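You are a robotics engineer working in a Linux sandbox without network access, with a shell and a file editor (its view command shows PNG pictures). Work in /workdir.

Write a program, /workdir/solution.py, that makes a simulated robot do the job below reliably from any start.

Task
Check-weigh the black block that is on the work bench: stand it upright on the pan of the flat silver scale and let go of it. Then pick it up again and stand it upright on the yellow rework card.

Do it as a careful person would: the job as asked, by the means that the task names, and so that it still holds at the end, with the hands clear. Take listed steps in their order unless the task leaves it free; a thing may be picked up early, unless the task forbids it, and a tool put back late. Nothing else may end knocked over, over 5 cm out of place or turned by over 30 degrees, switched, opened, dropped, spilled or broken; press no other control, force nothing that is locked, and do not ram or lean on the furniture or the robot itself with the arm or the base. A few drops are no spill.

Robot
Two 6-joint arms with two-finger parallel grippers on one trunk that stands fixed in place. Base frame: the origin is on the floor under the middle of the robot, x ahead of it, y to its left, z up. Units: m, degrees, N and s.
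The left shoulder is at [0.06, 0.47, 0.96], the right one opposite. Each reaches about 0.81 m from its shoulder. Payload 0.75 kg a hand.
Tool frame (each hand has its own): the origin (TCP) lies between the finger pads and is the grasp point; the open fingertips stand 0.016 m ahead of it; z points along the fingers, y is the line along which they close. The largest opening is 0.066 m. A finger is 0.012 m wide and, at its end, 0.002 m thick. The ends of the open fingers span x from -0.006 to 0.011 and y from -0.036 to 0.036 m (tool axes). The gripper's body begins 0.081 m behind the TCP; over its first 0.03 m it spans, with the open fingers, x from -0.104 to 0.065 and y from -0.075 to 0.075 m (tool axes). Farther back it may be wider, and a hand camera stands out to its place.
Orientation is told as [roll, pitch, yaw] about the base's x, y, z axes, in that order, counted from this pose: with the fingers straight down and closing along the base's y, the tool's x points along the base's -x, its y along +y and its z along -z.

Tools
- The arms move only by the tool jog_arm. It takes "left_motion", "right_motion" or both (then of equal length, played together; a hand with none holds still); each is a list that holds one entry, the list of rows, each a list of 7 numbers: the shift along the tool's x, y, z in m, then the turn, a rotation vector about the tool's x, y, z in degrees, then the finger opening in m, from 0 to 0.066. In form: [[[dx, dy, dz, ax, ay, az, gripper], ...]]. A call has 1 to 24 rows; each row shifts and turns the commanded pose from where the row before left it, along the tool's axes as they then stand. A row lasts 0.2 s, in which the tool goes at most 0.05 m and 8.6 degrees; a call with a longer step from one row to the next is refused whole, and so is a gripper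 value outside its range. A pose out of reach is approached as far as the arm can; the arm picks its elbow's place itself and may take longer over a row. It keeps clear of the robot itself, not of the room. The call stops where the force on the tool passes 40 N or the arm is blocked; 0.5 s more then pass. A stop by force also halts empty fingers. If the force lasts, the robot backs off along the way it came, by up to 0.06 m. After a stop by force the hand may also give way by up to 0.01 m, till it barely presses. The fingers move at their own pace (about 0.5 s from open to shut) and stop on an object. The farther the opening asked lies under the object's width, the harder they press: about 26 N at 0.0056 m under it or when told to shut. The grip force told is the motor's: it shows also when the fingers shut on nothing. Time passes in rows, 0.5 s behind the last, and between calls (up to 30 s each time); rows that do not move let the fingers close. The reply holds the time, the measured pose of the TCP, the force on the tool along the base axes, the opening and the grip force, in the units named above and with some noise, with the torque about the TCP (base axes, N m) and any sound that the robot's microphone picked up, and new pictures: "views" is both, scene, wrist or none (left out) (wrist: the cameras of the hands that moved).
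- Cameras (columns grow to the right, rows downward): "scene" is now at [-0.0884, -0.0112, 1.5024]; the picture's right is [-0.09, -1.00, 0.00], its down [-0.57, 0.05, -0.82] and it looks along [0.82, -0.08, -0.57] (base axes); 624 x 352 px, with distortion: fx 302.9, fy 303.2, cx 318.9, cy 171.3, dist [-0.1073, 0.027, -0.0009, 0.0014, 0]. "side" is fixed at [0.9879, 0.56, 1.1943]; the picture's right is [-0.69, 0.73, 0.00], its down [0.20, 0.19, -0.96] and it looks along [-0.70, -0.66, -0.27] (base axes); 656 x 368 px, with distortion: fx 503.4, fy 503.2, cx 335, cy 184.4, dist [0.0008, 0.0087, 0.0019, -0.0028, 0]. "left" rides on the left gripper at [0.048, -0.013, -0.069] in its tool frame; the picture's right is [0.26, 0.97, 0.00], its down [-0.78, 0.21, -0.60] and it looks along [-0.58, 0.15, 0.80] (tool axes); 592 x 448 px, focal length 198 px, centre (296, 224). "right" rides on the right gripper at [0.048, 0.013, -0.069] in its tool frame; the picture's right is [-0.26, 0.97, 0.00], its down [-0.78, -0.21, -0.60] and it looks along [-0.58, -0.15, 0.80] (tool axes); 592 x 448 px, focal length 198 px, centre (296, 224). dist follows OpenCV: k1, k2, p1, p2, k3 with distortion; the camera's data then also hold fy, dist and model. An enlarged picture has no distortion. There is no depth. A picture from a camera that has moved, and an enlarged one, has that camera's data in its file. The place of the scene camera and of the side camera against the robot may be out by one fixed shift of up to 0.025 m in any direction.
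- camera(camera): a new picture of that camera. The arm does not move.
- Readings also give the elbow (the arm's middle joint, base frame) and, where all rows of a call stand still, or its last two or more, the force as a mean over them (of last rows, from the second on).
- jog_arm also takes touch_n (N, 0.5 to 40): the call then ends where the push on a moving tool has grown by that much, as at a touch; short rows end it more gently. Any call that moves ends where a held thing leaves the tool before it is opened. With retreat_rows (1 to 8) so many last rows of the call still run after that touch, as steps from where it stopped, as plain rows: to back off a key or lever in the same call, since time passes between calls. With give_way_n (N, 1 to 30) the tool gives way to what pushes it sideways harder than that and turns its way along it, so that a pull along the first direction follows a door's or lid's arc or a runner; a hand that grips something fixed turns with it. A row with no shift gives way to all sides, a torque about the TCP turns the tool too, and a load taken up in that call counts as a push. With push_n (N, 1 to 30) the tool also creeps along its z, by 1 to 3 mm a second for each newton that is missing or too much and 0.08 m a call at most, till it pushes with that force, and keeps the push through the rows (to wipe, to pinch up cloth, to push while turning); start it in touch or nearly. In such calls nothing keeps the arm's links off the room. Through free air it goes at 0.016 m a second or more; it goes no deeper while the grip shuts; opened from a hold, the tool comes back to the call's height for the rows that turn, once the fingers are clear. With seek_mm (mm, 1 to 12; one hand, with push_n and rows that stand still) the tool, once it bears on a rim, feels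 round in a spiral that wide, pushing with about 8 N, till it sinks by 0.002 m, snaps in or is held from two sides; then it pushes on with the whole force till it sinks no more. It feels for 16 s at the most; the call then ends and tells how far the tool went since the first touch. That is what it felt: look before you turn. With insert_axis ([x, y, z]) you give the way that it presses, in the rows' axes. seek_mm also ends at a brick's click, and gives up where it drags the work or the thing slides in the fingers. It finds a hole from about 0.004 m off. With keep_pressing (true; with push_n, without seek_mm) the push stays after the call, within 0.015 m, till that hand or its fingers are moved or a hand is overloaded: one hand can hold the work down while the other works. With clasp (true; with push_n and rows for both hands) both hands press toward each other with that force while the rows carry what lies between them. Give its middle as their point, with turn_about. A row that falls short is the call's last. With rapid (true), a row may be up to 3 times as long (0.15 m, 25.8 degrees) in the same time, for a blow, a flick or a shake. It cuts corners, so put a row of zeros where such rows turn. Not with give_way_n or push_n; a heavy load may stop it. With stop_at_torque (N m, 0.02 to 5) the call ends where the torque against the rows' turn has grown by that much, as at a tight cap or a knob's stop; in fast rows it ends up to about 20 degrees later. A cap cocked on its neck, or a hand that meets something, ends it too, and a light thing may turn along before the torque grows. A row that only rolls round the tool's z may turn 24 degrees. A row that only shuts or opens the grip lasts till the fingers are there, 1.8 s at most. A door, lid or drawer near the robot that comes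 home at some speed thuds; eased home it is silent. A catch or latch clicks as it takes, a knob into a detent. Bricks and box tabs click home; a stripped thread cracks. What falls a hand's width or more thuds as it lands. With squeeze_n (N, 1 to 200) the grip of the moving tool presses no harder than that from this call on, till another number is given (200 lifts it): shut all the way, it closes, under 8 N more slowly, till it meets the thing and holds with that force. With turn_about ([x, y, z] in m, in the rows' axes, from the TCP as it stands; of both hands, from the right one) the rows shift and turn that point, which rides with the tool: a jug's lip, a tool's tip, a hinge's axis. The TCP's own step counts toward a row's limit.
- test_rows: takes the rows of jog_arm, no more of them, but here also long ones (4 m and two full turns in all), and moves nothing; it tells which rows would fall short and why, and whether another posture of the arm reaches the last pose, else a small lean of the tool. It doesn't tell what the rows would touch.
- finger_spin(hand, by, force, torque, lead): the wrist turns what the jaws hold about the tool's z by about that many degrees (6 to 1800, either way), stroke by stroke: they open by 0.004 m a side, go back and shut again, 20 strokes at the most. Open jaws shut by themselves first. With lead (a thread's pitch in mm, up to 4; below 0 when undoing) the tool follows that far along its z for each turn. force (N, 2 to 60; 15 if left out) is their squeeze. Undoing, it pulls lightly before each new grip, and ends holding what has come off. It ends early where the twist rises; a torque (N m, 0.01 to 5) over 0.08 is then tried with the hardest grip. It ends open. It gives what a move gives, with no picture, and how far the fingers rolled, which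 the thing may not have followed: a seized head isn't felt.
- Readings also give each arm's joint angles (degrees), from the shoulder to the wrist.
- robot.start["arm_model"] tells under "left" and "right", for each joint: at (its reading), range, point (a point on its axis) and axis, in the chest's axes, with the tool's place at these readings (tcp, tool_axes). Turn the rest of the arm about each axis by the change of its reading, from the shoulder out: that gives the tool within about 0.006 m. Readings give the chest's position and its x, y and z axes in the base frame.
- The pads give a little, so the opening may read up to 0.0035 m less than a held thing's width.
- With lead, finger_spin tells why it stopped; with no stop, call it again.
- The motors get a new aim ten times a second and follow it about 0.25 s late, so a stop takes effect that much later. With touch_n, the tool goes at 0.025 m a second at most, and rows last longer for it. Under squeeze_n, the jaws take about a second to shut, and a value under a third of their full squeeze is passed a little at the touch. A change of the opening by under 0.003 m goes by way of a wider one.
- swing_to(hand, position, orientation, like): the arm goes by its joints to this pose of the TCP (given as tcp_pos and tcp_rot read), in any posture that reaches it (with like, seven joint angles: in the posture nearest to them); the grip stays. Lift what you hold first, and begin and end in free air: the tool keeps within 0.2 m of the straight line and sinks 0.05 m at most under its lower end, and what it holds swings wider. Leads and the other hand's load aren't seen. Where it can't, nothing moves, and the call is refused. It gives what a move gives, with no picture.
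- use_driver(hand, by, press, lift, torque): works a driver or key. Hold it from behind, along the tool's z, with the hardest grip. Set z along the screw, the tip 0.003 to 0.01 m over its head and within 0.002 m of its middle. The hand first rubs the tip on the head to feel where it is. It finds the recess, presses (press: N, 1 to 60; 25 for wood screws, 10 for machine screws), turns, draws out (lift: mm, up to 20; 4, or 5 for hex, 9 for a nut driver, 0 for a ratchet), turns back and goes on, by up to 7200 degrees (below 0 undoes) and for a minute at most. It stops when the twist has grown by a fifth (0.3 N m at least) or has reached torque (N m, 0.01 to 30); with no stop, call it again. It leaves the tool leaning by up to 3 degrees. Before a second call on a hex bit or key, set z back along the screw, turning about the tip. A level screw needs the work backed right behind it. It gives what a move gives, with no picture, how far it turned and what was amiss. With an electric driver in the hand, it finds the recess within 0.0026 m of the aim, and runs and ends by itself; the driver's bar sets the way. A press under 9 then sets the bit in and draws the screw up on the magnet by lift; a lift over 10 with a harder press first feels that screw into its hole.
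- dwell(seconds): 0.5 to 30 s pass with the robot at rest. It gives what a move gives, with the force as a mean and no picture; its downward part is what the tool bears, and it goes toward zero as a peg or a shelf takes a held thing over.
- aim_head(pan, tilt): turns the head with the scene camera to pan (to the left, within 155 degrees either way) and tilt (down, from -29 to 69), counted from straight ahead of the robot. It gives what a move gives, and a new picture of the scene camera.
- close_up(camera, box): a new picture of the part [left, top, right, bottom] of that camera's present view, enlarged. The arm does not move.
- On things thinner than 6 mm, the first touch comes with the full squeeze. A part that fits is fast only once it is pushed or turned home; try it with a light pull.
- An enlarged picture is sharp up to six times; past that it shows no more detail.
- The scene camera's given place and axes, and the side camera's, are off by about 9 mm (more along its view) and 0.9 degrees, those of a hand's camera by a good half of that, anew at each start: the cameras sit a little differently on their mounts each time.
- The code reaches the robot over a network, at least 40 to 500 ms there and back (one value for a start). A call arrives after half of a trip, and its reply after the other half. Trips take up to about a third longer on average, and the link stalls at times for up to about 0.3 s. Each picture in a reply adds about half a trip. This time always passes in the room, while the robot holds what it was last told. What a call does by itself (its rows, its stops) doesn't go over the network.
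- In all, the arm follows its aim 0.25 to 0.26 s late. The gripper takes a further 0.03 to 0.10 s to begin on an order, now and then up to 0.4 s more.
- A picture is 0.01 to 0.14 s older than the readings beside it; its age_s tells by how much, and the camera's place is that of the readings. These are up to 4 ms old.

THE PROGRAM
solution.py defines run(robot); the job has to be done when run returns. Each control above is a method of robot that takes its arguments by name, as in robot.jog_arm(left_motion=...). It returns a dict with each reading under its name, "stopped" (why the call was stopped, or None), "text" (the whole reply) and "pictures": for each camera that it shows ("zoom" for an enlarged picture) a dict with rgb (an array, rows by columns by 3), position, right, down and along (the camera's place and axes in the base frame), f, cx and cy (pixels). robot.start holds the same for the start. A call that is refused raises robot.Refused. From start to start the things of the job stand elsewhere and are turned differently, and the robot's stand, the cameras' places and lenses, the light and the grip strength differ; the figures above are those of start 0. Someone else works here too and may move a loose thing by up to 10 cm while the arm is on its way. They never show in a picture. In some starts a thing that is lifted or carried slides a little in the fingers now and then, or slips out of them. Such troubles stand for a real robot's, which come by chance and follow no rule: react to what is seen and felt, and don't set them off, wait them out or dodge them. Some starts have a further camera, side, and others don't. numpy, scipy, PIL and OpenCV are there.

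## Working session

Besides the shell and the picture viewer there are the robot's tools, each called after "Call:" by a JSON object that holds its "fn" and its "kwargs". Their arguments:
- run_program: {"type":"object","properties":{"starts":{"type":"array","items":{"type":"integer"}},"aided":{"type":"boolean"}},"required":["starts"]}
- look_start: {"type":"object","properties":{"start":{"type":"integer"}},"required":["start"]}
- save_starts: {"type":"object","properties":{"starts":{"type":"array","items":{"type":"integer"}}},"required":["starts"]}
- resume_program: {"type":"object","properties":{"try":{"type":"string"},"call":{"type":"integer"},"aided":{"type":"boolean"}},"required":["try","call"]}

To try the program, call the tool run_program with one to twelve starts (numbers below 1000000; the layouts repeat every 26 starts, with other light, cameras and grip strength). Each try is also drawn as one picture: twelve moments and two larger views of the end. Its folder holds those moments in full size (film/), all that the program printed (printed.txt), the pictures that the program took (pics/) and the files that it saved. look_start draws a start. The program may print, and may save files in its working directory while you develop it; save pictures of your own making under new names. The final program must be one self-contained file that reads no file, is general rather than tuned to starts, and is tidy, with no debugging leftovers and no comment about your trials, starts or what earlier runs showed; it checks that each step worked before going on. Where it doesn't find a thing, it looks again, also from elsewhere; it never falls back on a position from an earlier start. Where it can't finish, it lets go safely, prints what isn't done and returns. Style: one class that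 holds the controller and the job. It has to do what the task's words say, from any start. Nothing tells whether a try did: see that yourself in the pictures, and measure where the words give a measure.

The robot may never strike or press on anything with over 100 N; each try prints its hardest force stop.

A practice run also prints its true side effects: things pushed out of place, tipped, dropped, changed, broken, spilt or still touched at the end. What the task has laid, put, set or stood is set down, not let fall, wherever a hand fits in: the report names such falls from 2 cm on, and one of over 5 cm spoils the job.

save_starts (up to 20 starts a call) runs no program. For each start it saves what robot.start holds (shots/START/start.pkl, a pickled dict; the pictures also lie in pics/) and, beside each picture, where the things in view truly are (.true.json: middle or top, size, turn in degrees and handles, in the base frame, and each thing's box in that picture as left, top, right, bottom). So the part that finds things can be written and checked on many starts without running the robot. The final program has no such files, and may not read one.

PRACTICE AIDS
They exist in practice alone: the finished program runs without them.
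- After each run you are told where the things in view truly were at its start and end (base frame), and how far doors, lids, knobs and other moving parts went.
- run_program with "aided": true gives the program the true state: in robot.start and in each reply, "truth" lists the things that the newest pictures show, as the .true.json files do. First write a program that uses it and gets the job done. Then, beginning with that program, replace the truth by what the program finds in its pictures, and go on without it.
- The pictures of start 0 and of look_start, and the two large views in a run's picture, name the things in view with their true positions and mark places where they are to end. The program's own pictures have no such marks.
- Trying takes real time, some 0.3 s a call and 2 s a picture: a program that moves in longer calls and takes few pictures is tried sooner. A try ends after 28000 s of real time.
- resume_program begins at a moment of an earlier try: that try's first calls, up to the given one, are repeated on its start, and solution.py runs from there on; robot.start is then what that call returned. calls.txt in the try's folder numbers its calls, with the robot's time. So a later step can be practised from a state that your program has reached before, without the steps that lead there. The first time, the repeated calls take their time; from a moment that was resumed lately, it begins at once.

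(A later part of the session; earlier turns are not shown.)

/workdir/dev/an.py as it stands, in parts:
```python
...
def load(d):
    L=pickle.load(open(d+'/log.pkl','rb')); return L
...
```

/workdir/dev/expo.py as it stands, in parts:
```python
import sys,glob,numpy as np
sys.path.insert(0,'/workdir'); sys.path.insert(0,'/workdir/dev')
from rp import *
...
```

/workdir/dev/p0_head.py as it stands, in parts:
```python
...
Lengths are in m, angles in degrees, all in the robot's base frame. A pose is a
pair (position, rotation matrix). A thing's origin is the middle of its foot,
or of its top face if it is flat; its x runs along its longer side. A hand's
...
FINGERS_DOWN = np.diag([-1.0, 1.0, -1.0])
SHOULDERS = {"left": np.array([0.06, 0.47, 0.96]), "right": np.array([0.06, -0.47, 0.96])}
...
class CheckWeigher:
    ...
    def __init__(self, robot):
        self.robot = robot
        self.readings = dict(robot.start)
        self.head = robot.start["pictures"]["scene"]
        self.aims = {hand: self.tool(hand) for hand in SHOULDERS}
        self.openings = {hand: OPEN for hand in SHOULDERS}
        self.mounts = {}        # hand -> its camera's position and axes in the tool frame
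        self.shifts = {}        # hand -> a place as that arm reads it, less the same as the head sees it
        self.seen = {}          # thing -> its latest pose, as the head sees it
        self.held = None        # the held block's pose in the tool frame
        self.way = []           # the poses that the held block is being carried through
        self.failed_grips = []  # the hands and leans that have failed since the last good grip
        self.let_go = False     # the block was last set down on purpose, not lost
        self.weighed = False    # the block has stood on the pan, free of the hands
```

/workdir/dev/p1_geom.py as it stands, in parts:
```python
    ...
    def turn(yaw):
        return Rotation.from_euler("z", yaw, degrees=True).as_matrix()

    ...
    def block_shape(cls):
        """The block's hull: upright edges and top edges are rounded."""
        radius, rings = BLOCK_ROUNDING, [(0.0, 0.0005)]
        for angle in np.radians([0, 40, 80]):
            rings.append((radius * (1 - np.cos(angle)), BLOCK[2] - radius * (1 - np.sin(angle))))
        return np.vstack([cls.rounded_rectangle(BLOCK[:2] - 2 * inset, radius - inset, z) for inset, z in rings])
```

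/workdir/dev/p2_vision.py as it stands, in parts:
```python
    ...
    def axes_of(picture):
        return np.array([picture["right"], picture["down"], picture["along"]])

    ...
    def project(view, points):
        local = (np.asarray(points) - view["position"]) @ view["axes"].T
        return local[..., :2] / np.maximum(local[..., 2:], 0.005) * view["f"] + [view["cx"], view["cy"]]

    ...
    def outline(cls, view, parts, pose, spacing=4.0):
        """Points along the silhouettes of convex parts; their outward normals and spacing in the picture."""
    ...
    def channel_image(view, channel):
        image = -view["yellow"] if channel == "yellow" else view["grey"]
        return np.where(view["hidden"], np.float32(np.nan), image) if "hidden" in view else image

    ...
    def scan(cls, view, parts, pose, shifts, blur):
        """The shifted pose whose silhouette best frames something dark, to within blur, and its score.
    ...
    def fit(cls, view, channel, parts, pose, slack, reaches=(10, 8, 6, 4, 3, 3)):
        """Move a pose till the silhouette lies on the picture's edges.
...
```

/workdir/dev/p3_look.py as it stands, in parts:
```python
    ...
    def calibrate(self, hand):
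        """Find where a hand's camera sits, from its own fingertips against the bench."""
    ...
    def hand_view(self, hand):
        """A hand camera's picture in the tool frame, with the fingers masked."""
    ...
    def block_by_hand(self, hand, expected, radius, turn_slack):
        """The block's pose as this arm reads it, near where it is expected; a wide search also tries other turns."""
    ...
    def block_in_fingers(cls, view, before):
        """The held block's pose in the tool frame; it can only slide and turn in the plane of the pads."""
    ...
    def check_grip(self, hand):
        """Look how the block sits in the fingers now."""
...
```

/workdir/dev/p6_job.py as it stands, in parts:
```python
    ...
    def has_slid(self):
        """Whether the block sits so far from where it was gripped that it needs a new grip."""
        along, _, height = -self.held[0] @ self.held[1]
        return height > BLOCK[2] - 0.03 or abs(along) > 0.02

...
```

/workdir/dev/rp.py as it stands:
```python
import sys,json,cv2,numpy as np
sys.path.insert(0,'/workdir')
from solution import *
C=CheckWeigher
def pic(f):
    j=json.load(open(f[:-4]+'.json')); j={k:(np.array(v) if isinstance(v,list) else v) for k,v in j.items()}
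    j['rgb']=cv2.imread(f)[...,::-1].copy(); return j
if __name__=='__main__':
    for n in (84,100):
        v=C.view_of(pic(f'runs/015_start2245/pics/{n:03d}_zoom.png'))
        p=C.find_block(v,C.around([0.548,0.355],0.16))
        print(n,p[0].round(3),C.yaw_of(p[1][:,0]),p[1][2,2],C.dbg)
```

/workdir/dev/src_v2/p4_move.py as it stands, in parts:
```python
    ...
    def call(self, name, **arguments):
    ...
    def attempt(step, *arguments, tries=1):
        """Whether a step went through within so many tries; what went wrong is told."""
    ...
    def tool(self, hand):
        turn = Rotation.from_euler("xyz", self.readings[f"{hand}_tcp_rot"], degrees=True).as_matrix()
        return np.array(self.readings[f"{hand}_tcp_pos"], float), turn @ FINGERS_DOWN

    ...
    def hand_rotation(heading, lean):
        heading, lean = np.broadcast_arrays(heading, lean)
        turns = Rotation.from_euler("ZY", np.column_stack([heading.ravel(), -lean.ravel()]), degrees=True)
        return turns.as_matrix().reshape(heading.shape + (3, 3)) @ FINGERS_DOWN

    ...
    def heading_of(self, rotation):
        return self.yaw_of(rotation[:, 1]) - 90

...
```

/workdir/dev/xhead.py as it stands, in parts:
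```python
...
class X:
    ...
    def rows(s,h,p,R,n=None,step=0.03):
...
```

View /tmp/s4.png

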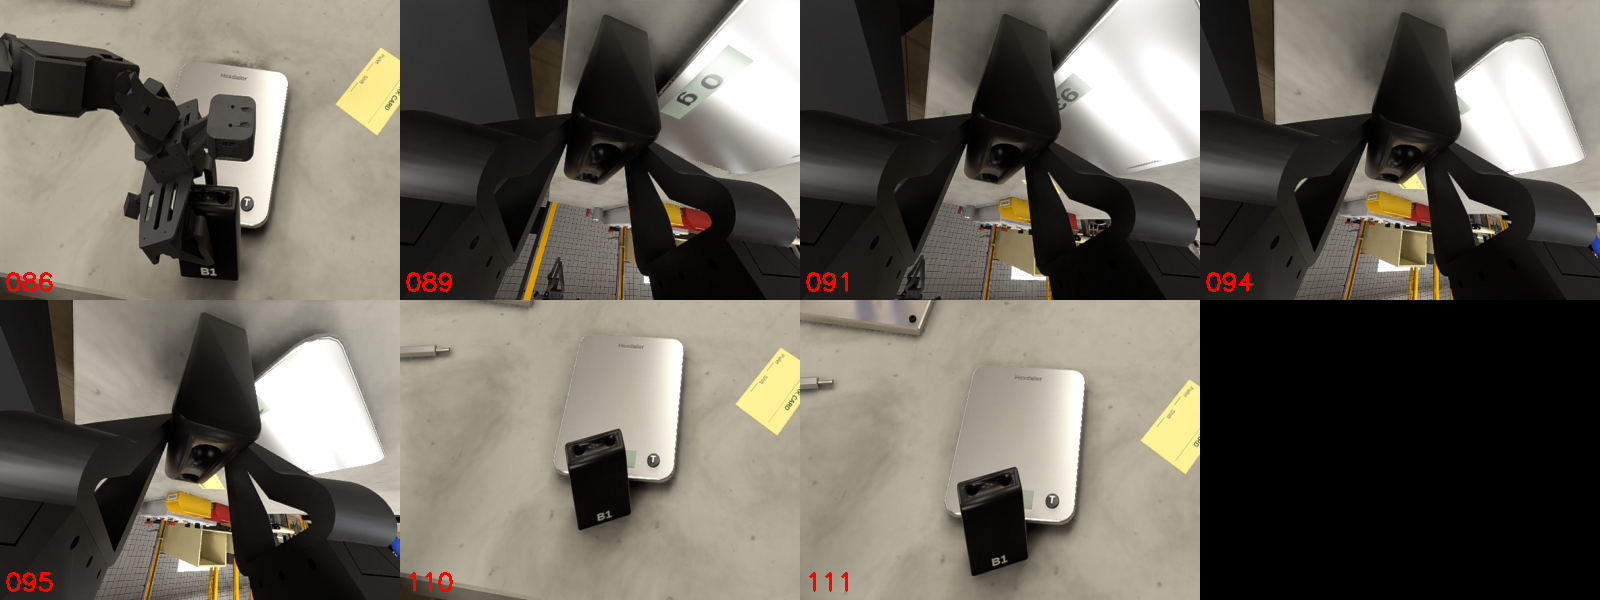

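Call:
{"fn": "save_starts", "kwargs": {"starts": [5137]}}

```text
shots/5137: start.pkl, pics/000_scene.true.json, pics/000_right.true.json, pics/000_left.true.json, pics/000_side.true.json
```

```bash
cd /workdir && cat > dev/rp5.py <<'E'
import sys,glob,pickle; sys.path.insert(0,'/workdir/dev')
from rp import *
d='runs/025_start5137'; hand='left'
st=pickle.load(open('shots/5137/start.pkl','rb'))
class R: start=st
c=C(R); p,r=c.tool(hand); P=st['pictures'][hand]
mp,ma=(np.array(P['position'])-p)@r, C.axes_of(P)@r
ims=[]
for f in sorted(glob.glob(d+'/pics/*left.png')):
    n=int(f.split('/')[-1][:3])
    if n>int(sys.argv[2]) or n<int(sys.argv[1]): continue
    P=pic(f); rot=C.axes_of(P).T@ma; pos=P['position']-rot@mp
    print(n,pos.round(4),'lean %.1f'%np.degrees(np.arccos(-rot[2,2])),'head %.0f'%c.heading_of(rot),'roll %.1f'%np.degrees(np.arcsin(rot[2,1])))
    im=cv2.resize(cv2.imread(f),(400,300),interpolation=cv2.INTER_AREA); cv2.putText(im,str(n),(5,290),0,.8,(0,0,255),2); ims.append(im)
while len(ims)%4: ims.append(0*ims[0])
cv2.imwrite('/tmp/s4.png',np.vstack([np.hstack(ims[i:i+4]) for i in range(0,len(ims),4)]))
E
python3 dev/rp5.py 15 96; sed -n 14,64p runs/025_start5137/calls.txt | tr '\n' ';'
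```

```text
19 [0.3611 0.4507 1.104 ] lean 1.0 head -0 roll -0.0
22 [0.241  0.2047 1.0229] lean 24.9 head -89 roll 0.0
24 [0.2584 0.1786 0.9719] lean 25.7 head -93 roll 2.8
27 [0.2585 0.1562 0.9296] lean 25.2 head -95 roll 1.5
29 [0.2562 0.1356 0.89  ] lean 25.0 head -95 roll 1.5
40 [0.2521 0.1402 0.9268] lean 23.1 head -96 roll -0.5
43 [0.2814 0.1548 0.9291] lean 22.6 head -86 roll 0.0
44 [0.2817 0.1547 0.9294] lean 22.6 head -86 roll 0.1
71 [0.2787 0.21   1.0196] lean 24.8 head -84 roll -0.0
73 [0.2873 0.1853 0.97  ] lean 23.5 head -86 roll 1.7
76 [0.2897 0.1699 0.9316] lean 24.2 head -86 roll 1.9
78 [0.2898 0.1491 0.8895] lean 24.8 head -85 roll 1.8
89 [0.285  0.1528 0.9267] lean 22.6 head -86 roll 0.3
91 [0.3119 0.1717 0.9275] lean 22.1 head -76 roll -0.1
94 [0.3466 0.1875 0.9279] lean 22.6 head -65 roll 0.6
95 [0.3469 0.1876 0.9279] lean 22.6 head -65 roll 0.6
14 23.2 s close_up;15 24.5 s close_up;16 25.5 s camera;17 30.7 s jog_arm;18 31.1 s camera;19 34.0 s jog_arm;20 34.5 s camera;21 37.0 s jog_arm;22 37.5 s camera;23 39.9 s jog_arm;24 40.4 s camera;25 41.1 s close_up;26 43.0 s jog_arm;27 44.4 s jog_arm;28 45.8 s jog_arm;29 47.2 s jog_arm;30 48.7 s jog_arm;31 49.2 s close_up;32 51.1 s jog_arm;33 51.5 s camera;34 54.0 s jog_arm;35 54.5 s camera;36 55.6 s camera;37 57.5 s jog_arm;38 58.9 s jog_arm;39 60.4 s jog_arm;40 61.9 s jog_arm;41 63.3 s jog_arm;42 64.6 s jog_arm;43 67.1 s jog_arm;44 68.7 s jog_arm;45 70.8 s jog_arm;46 72.7 s jog_arm;47 74.6 s jog_arm;48 79.2 s jog_arm;49 80.4 s swing_to;50 81.0 s close_up;51 82.9 s close_up;52 85.0 s close_up;53 86.6 s close_up;54 88.4 s close_up;55 89.5 s close_up;56 94.8 s jog_arm;57 95.5 s camera;58 98.5 s jog_arm;59 99.0 s camera;60 101.5 s jog_arm;61 101.9 s camera;62 104.4 s jog_arm;63 104.9 s camera;64 105.7 s close_up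;
```

View /tmp/s4.png

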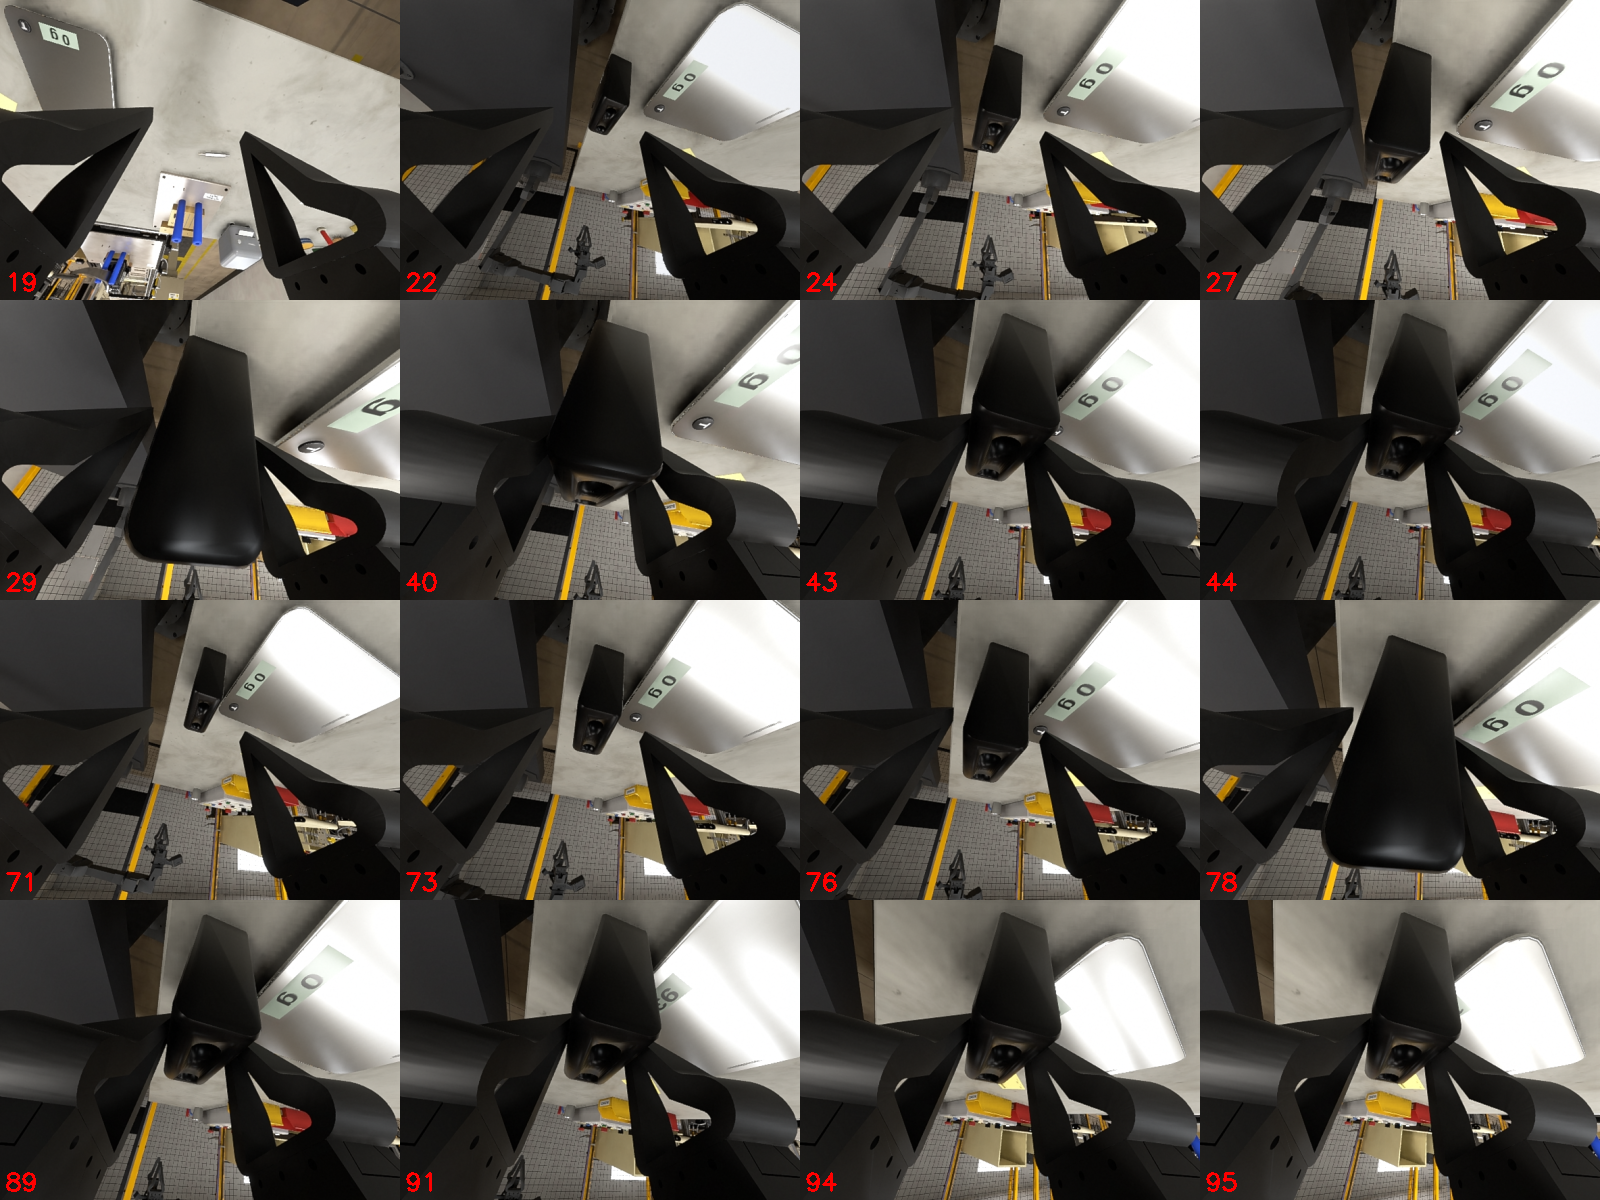

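```bash
cd /workdir && cat dev/tslide.py | head -60; cat > dev/rp6.py <<'E'
import sys,glob,pickle; sys.path.insert(0,'/workdir/dev')
from rp import *
d='runs/025_start5137'; hand='left'
st=pickle.load(open('shots/5137/start.pkl','rb'))
class R:
    start=st; Refused=KeyError; n=None
    @classmethod
    def camera(k,camera):
        P=pic(f'{d}/pics/{k.n:03d}_left.png'); rot=C.axes_of(P).T@ma; pos=P['position']-rot@mp
        return {'pictures':{hand:P},'left_tcp_pos':pos,'left_tcp_rot':Rotation.from_matrix(rot@FINGERS_DOWN).as_euler('xyz',degrees=True),'left_grip_width':k.w,'time':0}
c=C(R); p,r=c.tool(hand); P=st['pictures'][hand]
mp,ma=(np.array(P['position'])-p)@r, C.axes_of(P)@r
R.n,R.w=19,.066; c.calibrate(hand); print(c.mounts[hand][0])
ims=[]
for pick,ns,yaw in ((29,(40,43,44),-94),(78,(89,91,94,95),-86)):
    R.n,R.w=pick,.066; c.call('camera',camera=hand); p,r=c.tool(hand)
    b=c.block_by_hand(hand,(p-[0,0,.045],C.turn(yaw)),.012,3.)
    c.held=((b[0]-p)@r*[1,0,1],C.hand_rotation(0,25).T); c.openings[hand]=0
    print('held',(-c.held[0]@c.held[1]).round(4))
    for n in ns:
        R.n,R.w=n,.034; before=c.held; v=c.hand_view(hand); got=C.block_in_fingers(v,before); c.check_grip(hand)
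        print(n,(-got[0]@got[1]).round(4),(-c.held[0]@c.held[1]).round(4),c.has_slid(),'pale',v['pale'])
        im=v['rgb'][...,::-1].copy(); im[v['hidden']]//=2; im[v['hidden'],0]+=80
        for pose,col in((before,(0,255,0)),(got,(0,0,255))):
            for q in C.project(v,C.outline(v,[C.block_shape()],pose)[0]): cv2.circle(im,tuple(map(int,q)),1,col,-1)
        ims.append(im[:,130:460])
while len(ims)%4: ims.append(0*ims[0])
cv2.imwrite('/tmp/s4.png',np.vstack([np.hstack(ims[i:i+4]) for i in range(0,len(ims),4)]))
E
python3 dev/rp6.py
```

```text
# true foot height / tilt of the block round each slide, and the worst tilt of each run
import sys,numpy as np
sys.path.insert(0,'/workdir/dev')
from an import load,tr
for d in sys.argv[1:]:
    L=load(d); k=0; H=[]; ev=[]; rel=[]
    for n,a,r in L:
        if not n.startswith('note'):
            k+=n!='start'
            for x in tr(r):
                if x['name']=='black block': H.append((k,round(x['foot_top_z'][0]*1000-850),x['tilt'],x['centre']))
        elif n=='note:trouble': ev.append((k,a['text']))
        elif n=='note:released': rel.append(k)
    print('==',d,'worst tilt',max(h[2] for h in H),'highest foot',max(h[1] for h in H))
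    for k,t in ev:
        e=min(x for x in rel if x>=k)
        print('  ',k,t,' '.join(f'{h[1]}/{h[2]}' for h in H if k-4<=h[0]<=e), 'moved after',np.round((np.array([h for h in H if h[0]<=e][-1][3])-[h for h in H if h[0]<=k][-1][3])*1000))
[ 0.04542592 -0.010512   -0.0714758 ]
held [0.0012 0.     0.0424]
40 [0.005  0.0015 0.037 ] [0.005 0.    0.037] False pale 124.57195281982422
43 [ 0.0028 -0.0008  0.0808] [0.0028 0.     0.0808] True pale 122.65015411376953
44 [ 0.003  -0.0007  0.0809] [0.0028 0.     0.0808] True pale 115.28125762939453
held [0.0013 0.     0.0415]
89 [ 0.0021 -0.0016  0.0318] [0.0021 0.     0.0318] False pale 121.77072143554688
91 [ 0.0021 -0.0015  0.0318] [0.0021 0.     0.0318] False pale 143.8751983642578
94 [ 0.0017 -0.0019  0.0292] [0.0021 0.     0.0318] False pale 150.9785919189453
95 [ 0.0017 -0.0017  0.0783] [0.0017 0.     0.0783] True pale 165.20797729492188
```

View /tmp/s4.png

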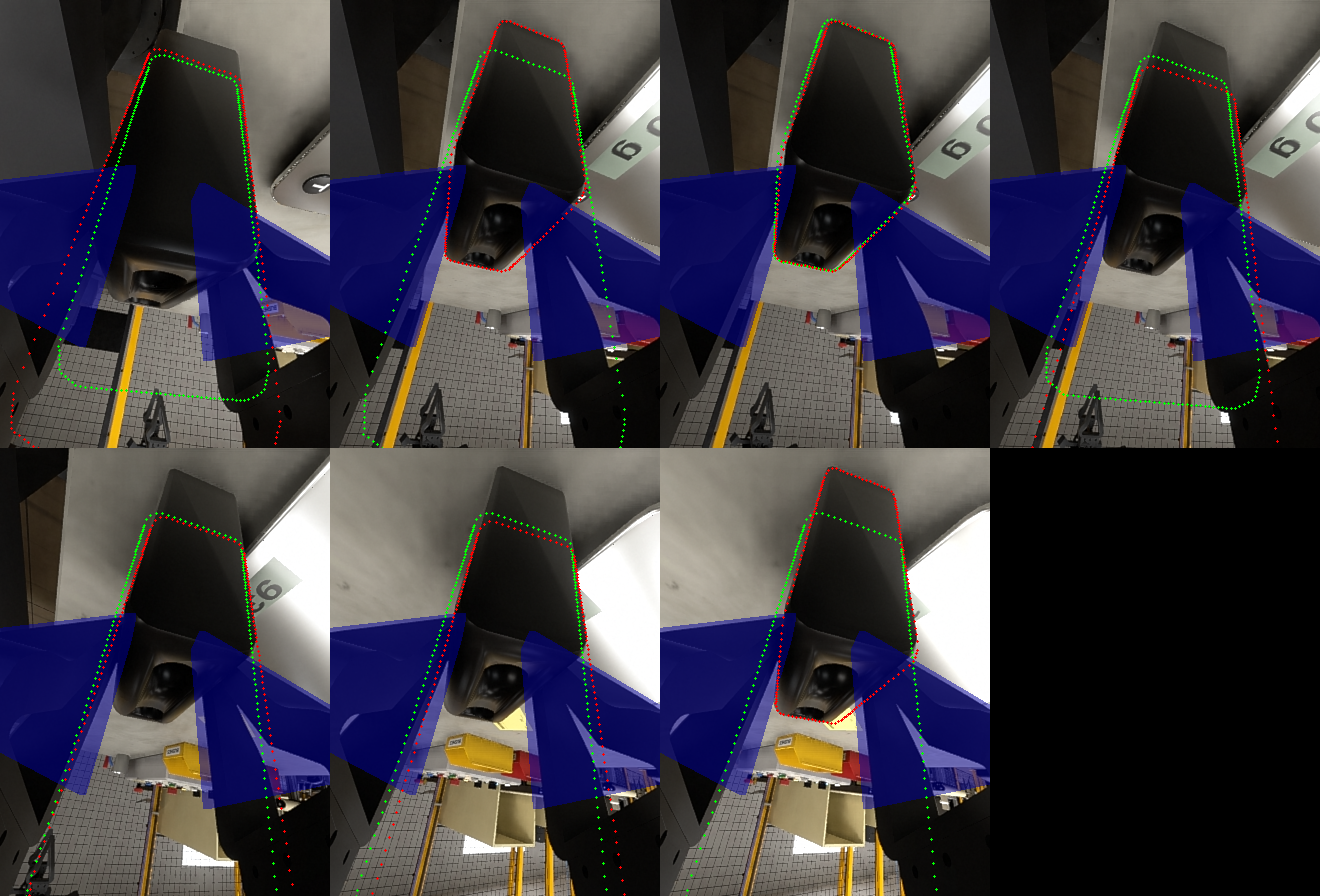

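```bash
cd /workdir && cat dev/ti.py; sed -n 1,25p dev/an.py; ls runs/*/log.pkl | wc -l; ls -d runs/*/log.pkl | cut -d/ -f2 | cut -c1-3 | uniq -c; grep -n "note(" dev/p*.py | cut -c1-170
```

```text
# replay hand-camera fits with the current code
import sys,time,numpy as np,cv2
sys.path.insert(0,'/workdir'); sys.path.insert(0,'/workdir/dev')
from an import *
from solution import *
from multiprocessing import Pool
C=CheckWeigher
class Fake:
    def __init__(s,start): s.start=start
    def camera(s,camera): return s.reply
def one(d):
    L=load(d); f=Fake(L[0][2]); c=C(f); T={}; k=0; out=[d]; row=[]; ap=[]
    for i,(n,a,r) in enumerate(L):
        if not n.startswith('note'):
            c.readings.update(r); k+=n!='start'
            for x in tr(r): T[x['name']]=x
        if n=='camera': f.reply=r; cam=a['camera']
        if n=='note:calibrate': c.calibrate(cam); ap.append('cal %.2f'%C.log[-1][1]['share'])
        if n=='note:by_hand':
            dist=np.linalg.norm(a['expected'][0]+[0,0,.045]-a['tool'][0]); first=not any(m[0]=='note:by_hand' for m in L[i-4:i])
            try: c.block_by_hand(cam,a['expected'],0.064 if first else 0.012,4 if first else 3 if dist>0.06 else .7)
            except RuntimeError: pass
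            e=C.log[-1][1]; j=np.linalg.norm(e['pose'][0]-a['pose'][0])
            if e['share']<0.7 or j>0.003: ap.append(f"{k}: {a['share']:.2f}->{e['share']:.2f} d{dist*1000:.0f} j{np.linalg.norm(e['pose'][0]-a['expected'][0])*1000:.0f}")
        if n=='note:gripped':
            c.held=a['held']; z0=c.tool(a['hand'])[0][2]-T['black block']['centre'][2]; h0=(-c.held[0]@c.held[1])[2]; row.append('\n  |')
        if n=='note:in_hand':
            c.openings[cam]=0; c.check_grip(cam); h=(-c.held[0]@c.held[1])[2]
            t=(c.tool(cam)[0][2]-T['black block']['centre'][2]-z0)*1000; m=(h-h0)*1000
            if abs(m-t)>8:
                e=C.log[-1][1]; v=e['view']; im=np.uint8(255*(f.reply['pictures'][cam]['rgb'][...,::-1]/255.)**0.6).copy()
                for q in C.project(v,C.outline(v,[C.block_shape()],e['pose'],8)[0]): cv2.circle(im,tuple(int(x) for x in q),1,(0,255,0),-1)
                cv2.putText(im,str(e['dbg']),(5,20),0,0.5,(0,0,255),1); cv2.imwrite(f'dev/o_{d[5:]}_{k}.png',im)
            row.append(f"{m:.0f}/{t:.0f}"+(f"!{k}" if abs(m-t)>8 else ''))
    return ' '.join(out+['\n ']+[x+';' for x in ap]+row)
if __name__=='__main__':
    with Pool(4) as p:
        for o in p.imap(one,sys.argv[1:]): print(o)
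import pickle,sys,glob,numpy as np
from scipy.spatial.transform import Rotation as Rot
np.set_printoptions(precision=1,suppress=True)
def load(d):
    L=pickle.load(open(d+'/log.pkl','rb')); return L
def tr(r):
    t=r.get('truth') or []
    return t['things'] if isinstance(t,dict) else t
def yaw(R): return np.degrees(np.arctan2(R[1,0],R[0,0]))
def show(d,verbose):
    L=load(d); T={}; k=0; print('==',d)
    for n,a,r in L:
        if not n.startswith('note'):
            if n!='start': k+=1
            for x in tr(r): T[x['name']]=x
            if r.get('stopped'): print(k,'STOP',r['stopped'])
            if verbose>1 and n in('jog_arm','swing_to'):
                h='left' if ('left_motion' in a or a.get('hand')=='left') else 'right'
                print(k,n,h,len(a[h+'_motion'][0]) if n=='jog_arm' else '',r[h+'_tcp_pos'],r[h+'_tcp_rot'],r[h+'_grip_width'],r[h+'_ft_force'],[l for l in r['text'].splitlines() if 'sound' in l or 'heard' in l])
            continue
        n=n[5:]; b=T.get('black block'); B=f"B {b['centre']} {b['yaw']} t{b['tilt']}" if b else ''
        if n=='locate':
            if verbose: print(k,n,a['thing'],(a['pose'][0]).round(3).tolist(),'%.0f'%yaw(a['pose'][1]),'up %.2f'%a['pose'][1][2,2],np.round(a['dbg'],2).tolist())
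        elif n=='by_hand':
            p,R=a['pose']; t,Rt=a['tool']; g=p+.045*R[:,2]
65
      1 003
     12 004
      2 005
      1 006
      8 007
      4 008
      6 009
     12 010
      6 011
      6 014
      2 016
      5 018
dev/p3_look.py:75:        self.note("locate", thing=thing, pose=pose, dbg=self.dbg)  # DEV
dev/p3_look.py:106:        self.note("bare", taken=taken, grey=grey)  # DEV
dev/p3_look.py:119:            self.note("calibrate", hand=hand, share=share, d=(position - self.tool(hand)[0]) @ rotation)  # DEV
dev/p3_look.py:150:        self.note("by_hand", hand=hand, share=share, pose=pose, expected=expected, tool=self.tool(hand), view=view)  # DEV
dev/p3_look.py:179:        self.note("in_hand", hand=hand, pose=(position, rotation), before=before, changed=self.held is pose, dbg=self.dbg, view=view, tool=self.tool(ha
dev/p3_look.py:196:        self.note("held", hand=hand, share=share, pose=self.levelled(view, pose, expected[0][2]), expected=expected[0], view=view, raw=pose)  # DEV
dev/p3_look.py:209:        self.note("unmoved", d=disagreement, light=float(np.mean(inner > 0.65)))  # DEV
dev/p3_look.py:223:        self.note("stays", thing=thing, share=share, pose=found or before, was=before, found=found is not None, dbg=self.dbg)  # DEV
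dev/p5_plan.py:70:        self.note("plan", name=name, cost=cost, carry=carry)  # DEV
dev/p6_job.py:35:        self.note("gripped", hand=hand, held=self.held)  # DEV
dev/p6_job.py:43:            self.note("lift", rise=self.tool(hand)[0][2] - start, lag=self.aims[hand][0] - self.tool(hand)[0], stretch=self.stretch(hand, *self.aims[hand
dev/p6_job.py:65:            self.note("bring", miss=miss, tolerance=tolerance, k=_)  # DEV
dev/p6_job.py:107:            self.note("lower", dz=height - position[2], lag=height - self.aims[hand][0][2], stalled=stalled, f=self.readings[f"{hand}_ft_force"])  # DEV
dev/p6_job.py:115:        self.note("released")  # DEV
dev/p7_dev.py:8:    def note(self, kind, **data):  # DEV
```

Call:
{"fn": "save_starts", "kwargs": {"starts": [3002,3029,3056,3083,3110,3137,3164,3191,3218,3245,3272,3299,4002,4029,4056,4083,4110,4137,4164,4191]}}

```text
shots/3002: start.pkl, pics/000_scene.true.json, pics/000_right.true.json, pics/000_left.true.json, pics/000_side.true.json
shots/3029: start.pkl, pics/000_scene.true.json, pics/000_right.true.json, pics/000_left.true.json, pics/000_side.true.json
shots/3056: start.pkl, pics/000_scene.true.json, pics/000_right.true.json, pics/000_left.true.json, pics/000_side.true.json
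shots/3083: start.pkl, pics/000_scene.true.json, pics/000_right.true.json, pics/000_left.true.json, pics/000_side.true.json
shots/3110: start.pkl, pics/000_scene.true.json, pics/000_right.true.json, pics/000_left.true.json, pics/000_side.true.json
shots/3137: start.pkl, pics/000_scene.true.json, pics/000_right.true.json, pics/000_left.true.json, pics/000_side.true.json
shots/3164: start.pkl, pics/000_scene.true.json, pics/000_right.true.json, pics/000_left.true.json, pics/000_side.true.json
shots/3191: start.pkl, pics/000_scene.true.json, pics/000_right.true.json, pics/000_left.true.json, pics/000_side.true.json
shots/3218: start.pkl, pics/000_scene.true.json, pics/000_right.true.json, pics/000_left.true.json, pics/000_side.true.json
shots/3245: start.pkl, pics/000_scene.true.json, pics/000_right.true.json, pics/000_left.true.json, pics/000_side.true.json
shots/3272: start.pkl, pics/000_scene.true.json, pics/000_right.true.json, pics/000_left.true.json, pics/000_side.true.json
shots/3299: start.pkl, pics/000_scene.true.json, pics/000_right.true.json, pics/000_left.true.json, pics/000_side.true.json
shots/4002: start.pkl, pics/000_scene.true.json, pics/000_right.true.json, pics/000_left.true.json, pics/000_side.true.json
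shots/4029: start.pkl, pics/000_scene.true.json, pics/000_right.true.json, pics/000_left.true.json, pics/000_side.true.json
shots/4056: start.pkl, pics/000_scene.true.json, pics/000_right.true.json, pics/000_left.true.json, pics/000_side.true.json
shots/4083: start.pkl, pics/000_scene.true.json, pics/000_right.true.json, pics/000_left.true.json, pics/000_side.true.json
shots/4110: start.pkl, pics/000_scene.true.json, pics/000_right.true.json, pics/000_left.true.json, pics/000_side.true.json
shots/4137: start.pkl, pics/000_scene.true.json, pics/000_right.true.json, pics/000_left.true.json, pics/000_side.true.json
shots/4164: start.pkl, pics/000_scene.true.json, pics/000_right.true.json, pics/000_left.true.json, pics/000_side.true.json
shots/4191: start.pkl, pics/000_scene.true.json, pics/000_right.true.json, pics/000_left.true.json, pics/000_side.true.json
```

Call:
{"fn": "save_starts", "kwargs": {"starts": [4218,4245,4272,4299,5002,5029,5056,5083,5110,5164,5191,5218,5245,5272,5299,2029,2137,2299]}}

```text
shots/4218: start.pkl, pics/000_scene.true.json, pics/000_right.true.json, pics/000_left.true.json, pics/000_side.true.json
shots/4245: start.pkl, pics/000_scene.true.json, pics/000_right.true.json, pics/000_left.true.json, pics/000_side.true.json
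shots/4272: start.pkl, pics/000_scene.true.json, pics/000_right.true.json, pics/000_left.true.json, pics/000_side.true.json
shots/4299: start.pkl, pics/000_scene.true.json, pics/000_right.true.json, pics/000_left.true.json, pics/000_side.true.json
shots/5002: start.pkl, pics/000_scene.true.json, pics/000_right.true.json, pics/000_left.true.json, pics/000_side.true.json
shots/5029: start.pkl, pics/000_scene.true.json, pics/000_right.true.json, pics/000_left.true.json, pics/000_side.true.json
shots/5056: start.pkl, pics/000_scene.true.json, pics/000_right.true.json, pics/000_left.true.json, pics/000_side.true.json
shots/5083: start.pkl, pics/000_scene.true.json, pics/000_right.true.json, pics/000_left.true.json, pics/000_side.true.json
shots/5110: start.pkl, pics/000_scene.true.json, pics/000_right.true.json, pics/000_left.true.json, pics/000_side.true.json
shots/5164: start.pkl, pics/000_scene.true.json, pics/000_right.true.json, pics/000_left.true.json, pics/000_side.true.json
shots/5191: start.pkl, pics/000_scene.true.json, pics/000_right.true.json, pics/000_left.true.json, pics/000_side.true.json
shots/5218: start.pkl, pics/000_scene.true.json, pics/000_right.true.json, pics/000_left.true.json, pics/000_side.true.json
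shots/5245: start.pkl, pics/000_scene.true.json, pics/000_right.true.json, pics/000_left.true.json, pics/000_side.true.json
shots/5272: start.pkl, pics/000_scene.true.json, pics/000_right.true.json, pics/000_left.true.json, pics/000_side.true.json
shots/5299: start.pkl, pics/000_scene.true.json, pics/000_right.true.json, pics/000_left.true.json, pics/000_side.true.json
shots/2029: start.pkl, pics/000_scene.true.json, pics/000_right.true.json, pics/000_left.true.json, pics/000_side.true.json
shots/2137: start.pkl, pics/000_scene.true.json, pics/000_right.true.json, pics/000_left.true.json, pics/000_side.true.json
shots/2299: start.pkl, pics/000_scene.true.json, pics/000_right.true.json, pics/000_left.true.json, pics/000_side.true.json
```

```bash
cd /workdir && cat > dev/ih1.py <<'E'
# gather the in-hand pictures of the unaided runs, with the camera's mount and the grip that was taken
import sys,glob,pickle,os; sys.path.insert(0,'/workdir/dev')
from rp import *
from multiprocessing import Pool
cv2.setNumThreads(1)
def one(d):
    s=d.split('start')[1]
    if not os.path.exists(f'shots/{s}/start.pkl'): return []
    st=pickle.load(open(f'shots/{s}/start.pkl','rb'))
    class R:
        start=st; Refused=KeyError
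        @classmethod
        def camera(k,camera):
            P=pic(k.f); mp,ma=M[camera]; rot=C.axes_of(P).T@ma; pos=P['position']-rot@mp
            return {'pictures':{camera:P},camera+'_tcp_pos':pos,camera+'_tcp_rot':Rotation.from_matrix(rot@FINGERS_DOWN).as_euler('xyz',degrees=True),camera+'_grip_width':.066,'time':0}
    c=C(R); M={}
    for h in SHOULDERS:
        p,r=c.tool(h); P=st['pictures'][h]; M[h]=((np.array(P['position'])-p)@r, C.axes_of(P)@r)
    c.move=lambda *a,**k:None
    names=[l.split()[3] for l in open(d+'/calls.txt') if l[:1].isdigit()]
    fs=[f for f in sorted(glob.glob(d+'/pics/*.png')) if ('left' in f or 'right' in f) and '/000_' not in f]
    cams=[i for i,n in enumerate(names) if n=='camera']; assert len(cams)==len(fs),d
    out=[]; cur=None; last=None
    for j,(i,f) in enumerate(zip(cams,fs)):
        h='left' if 'left' in f else 'right'; between=names[(cams[j-1] if j else 0)+1:i]
        R.f=f
        if h not in c.mounts:
            c.attempt(c.calibrate,h); cur=None; continue
        if 'swing_to' in between: cur=None
        elif cur is None and between.count('jog_arm')>=3 and 'close_up' in between:
            R.f=fs[j-1]; c.call('camera',camera=h); p,r=c.tool(h)
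            lean=5*round(np.degrees(np.arccos(-r[2,2]))/5)
            try: b=c.block_by_hand(h,(p-[0,0,.045],C.turn(c.heading_of(r))),.012,2.)
            except RuntimeError: b=(p-[0,0,.045],None); print('nofit',f)
            cur=dict(run=d,hand=h,mount=c.mounts[h],held=((b[0]-p)@r*[1,0,1],C.hand_rotation(0,lean).T),files=[],z=[],z0=p[2]); out.append(cur); R.f=f
        if cur is not None:
            c.call('camera',camera=h); cur['files'].append(f); cur['z'].append(c.tool(h)[0][2])
    return out
if __name__=='__main__':
    with Pool(2) as p: res=sum(p.map(one,sorted(glob.glob('runs/01[579]_*')+glob.glob('runs/02[145]_*'))),[])
    pickle.dump(res,open('dev/ih.pkl','wb')); print(len(res),sum(len(r['files']) for r in res))
    print(np.percentile([(-r['held'][0]@r['held'][1])[2] for r in res],[0,5,50,95,100]))
E
cat > dev/ih2.py <<'E'
# candidate fits for each in-hand picture
import sys,glob,pickle,os; sys.path.insert(0,'/workdir/dev')
from rp import *
from multiprocessing import Pool
cv2.setNumThreads(1)
def hv(g,f):
    class R:
        Refused=KeyError
        @staticmethod
        def camera(camera): return {'pictures':{camera:pic(f)},camera+'_grip_width':.034,'time':0}
    c=C.__new__(C); c.robot=R; c.readings={}; c.mounts={g['hand']:g['mount']}
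    return c.hand_view(g['hand'])
def one(g):
    out=[]; shape=[C.block_shape()]
    for f in g['files']:
        v=hv(g,f); got=[]
        def bf(view,shape,starts,slack,reaches):
            got.extend(C.fit(view,'dark',shape,p,slack,reaches) for p in starts); return got[0]
        C.best_fit=staticmethod(bf); C.block_in_fingers(v,g['held'])
        out.append([(p,s,C.scan(v,shape,p,np.zeros((1,3)),0.)[1]) for p,s in got])
    return dict(g,fits=out)
if __name__=='__main__':
    with Pool(2) as p: res=p.map(one,pickle.load(open('dev/ih.pkl','rb')),chunksize=2)
    pickle.dump(res,open('dev/ih2.pkl','wb'))
E
export OMP_NUM_THREADS=1; time python3 dev/ih1.py; time timeout 500 python3 dev/ih2.py
```

```text
136 1227
[0.03908878 0.03947912 0.04274063 0.04594022 0.05054905]
real	0m21.875s
user	0m32.037s
sys	0m3.976s

real	2m19.829s
user	4m34.749s
sys	0m1.043s
```

```bash
cd /workdir && cat > dev/ih3.py <<'E'
import sys,glob,pickle,os; sys.path.insert(0,'/workdir/dev')
from ih2 import *
def light(v,pose):
    px=C.project(v,pose[0]+C.block_shape()@pose[1].T)
    m=cv2.fillConvexPoly(np.zeros(v['grey'].shape,np.uint8),cv2.convexHull(np.int32(px)),1)
    l=np.nan_to_num(np.clip(5*C.channel_image(v,'dark')/v['pale']-2.8,0,1))
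    return float((l*m).sum())
def one(g):
    g['light']=[]
    for f,fits in zip(g['files'],g['fits']):
        v=hv(g,f); g['light'].append([light(v,p) for p,_,_ in fits])
    return g
if __name__=='__main__':
    with Pool(2) as p: res=p.map(one,pickle.load(open('dev/ih2.pkl','rb')),chunksize=2)
    pickle.dump(res,open('dev/ih3.pkl','wb'))
E
OMP_NUM_THREADS=1 python3 dev/ih3.py; cat > dev/ih4.py <<'E'
import sys,pickle,numpy as np
res=pickle.load(open('dev/ih3.pkl','rb'))
def H(p): return (-p[0]@p[1])[2]*1000
def choose(fits,light,w):
    s=np.array([x[2] for x in fits])-w*np.array(light); s[0]+=.04*abs(s[0]); return int(np.argmax(s))
L=[]
for g in res:
    h0=H(g['held']); rows={w:[round(H(f[choose(f,l,w)][0])-h0) for f,l in zip(g['fits'],g['light'])] for w in (0,.02,.05,.1)}
    L+=[l[choose(f,l,.05)] for f,l in zip(g['fits'],g['light'])]
    a=np.array(list(rows.values()))
    if np.abs(a).max()>5:
        print(g['run'][5:],g['hand'],g['files'][0].split('/')[-1][:3])
        if (np.ptp(a,axis=0)>3).any():
            for w in rows: print('    ',w,rows[w])
        else: print('     all',rows[.05])
print(np.percentile(L,[50,90,99,100]))
E
python3 dev/ih4.py
```

```text
015_start2029 left 035
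     0 [0, 21, 20]
     0.02 [0, 21, 25]
     0.05 [0, 42, 46]
     0.1 [0, 42, 46]
015_start2137 left 096
     0 [-5, -6, 49, 49, 16, -5]
     0.02 [22, 42, 49, 49, 49, 45]
     0.05 [22, 42, 49, 49, 49, 45]
     0.1 [22, 42, 49, 49, 49, 45]
015_start2137 left 154
     all [1, 1, 1, 1, 1, 1, 1, 1, 6, 8]
015_start2137 left 220
     all [0, 0, 0, 0, 0, 0, 0, 0, 0, -6, -8]
015_start2299 left 097
     all [53]
017_start3002 left 033
     all [-3, -3, 4, 6, 3, 4, 5, 13, 13, 8, 8, 8]
019_start4002 left 096
     all [31, 31]
019_start4002 left 148
     all [1, 1, 1, 1, 1, 1, 5, 6, 6, 6, 6]
019_start4029 left 036
     all [25, 25]
019_start4083 right 176
     all [19, 19, 19, 19, 19, 19, 19, 19, 22, 22, 22]
019_start4110 left 035
     0 [-1, -1, -4, -1, -1, -1, -1, -1, -1, -1, -4, -4]
     0.02 [-1, -1, -4, -1, -1, -1, -1, -1, -4, -1, -4, -4]
     0.05 [-1, -1, -4, -1, -1, -1, -1, -1, -4, -4, -4, -4]
     0.1 [-1, -4, -4, -1, 10, -1, -1, -1, -4, -4, -4, -4]
019_start4137 left 098
     all [0, 0, 0, 0, 0, 6, 10, 10, 10, 10, 10, 10, 10]
019_start4137 right 177
     all [-1, 4, 4, 4, 4, 4, 7, 7, 7, 7, 7, 7, 7, 7]
019_start4191 right 037
     0 [-1, -1, -1, -1, 11, 11]
     0.02 [-1, -1, -1, -1, 42, 42]
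     0.05 [-1, -1, -1, -1, 42, 42]
     0.1 [-1, -1, -1, -1, 42, 42]
019_start4191 left 166
     all [0, 31, 31]
019_start4218 left 156
     all [0, 30, 30]
019_start4245 left 098
     all [0, 1, 29, 29, 29, 29, 28]
019_start4245 right 226
     all [4, 4, 6, 6, 6, 6]
025_start5002 left 126
     all [-2, -2, 44, 35, 35, 35, 47]
025_start5056 left 041
     0 [0, 46, 46]
     0.02 [8, 46, 46]
     0.05 [8, 46, 46]
     0.1 [8, 46, 46]
025_start5056 left 091
     all [7, 7, 7, 6, 7, 7, 7, 7, 7, 7]
025_start5083 left 118
     all [1, 21, 21, 22, 22, 22, 22, 22, 22, 22, 22, 22]
025_start5083 right 208
     all [0, 0, 0, 4, 9, 9, 9, 9, 9, 9, 9, 9, 9]
025_start5137 left 040
     0 [-5, -11, -11]
     0.02 [23, 38, 38]
     0.05 [23, 38, 38]
     0.1 [23, 38, 38]
025_start5137 left 089
     0 [-10, 39, 37, 37]
     0.02 [39, 39, 37, 37]
     0.05 [39, 39, 37, 37]
     0.1 [39, 39, 46, 43]
025_start5137 left 194
     all [0, 0, 0, 3, 3, 7, 7, 7, 7, 7, 7]
025_start5164 left 184
     all [0, 0, 3, 3, 3, 5, 6, 6, 7, 7, 7, 7]
025_start5191 left 043
     all [0, 7, 6, 6, 6, 6, 7]
025_start5191 right 155
     0 [0, 0, 0, 0, 0, 0, 0, 0, 0, 2, 2, 3, 3, 3, 3, 3, 4, 13, 13, -9, 8, 22]
     0.02 [0, 0, 0, 0, 0, 0, 0, 0, 0, 2, 2, 3, 3, 3, 3, 3, 4, 1, 1, 1, 8, -2]
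     0.05 [0, 0, 0, 0, 0, 0, 0, 0, 0, 2, 2, 3, 3, 3, 3, 3, 4, 1, 1, 1, 8, -2]
     0.1 [0, 0, 0, 0, 0, 0, 0, 0, 0, 2, 2, 3, 3, 3, 3, 3, 4, 1, 1, 1, 1, -2]
025_start5218 left 109
     all [-2, 45, 45]
[ 179.88583374  528.44755859 1862.41241699 3265.1003418 ]
```

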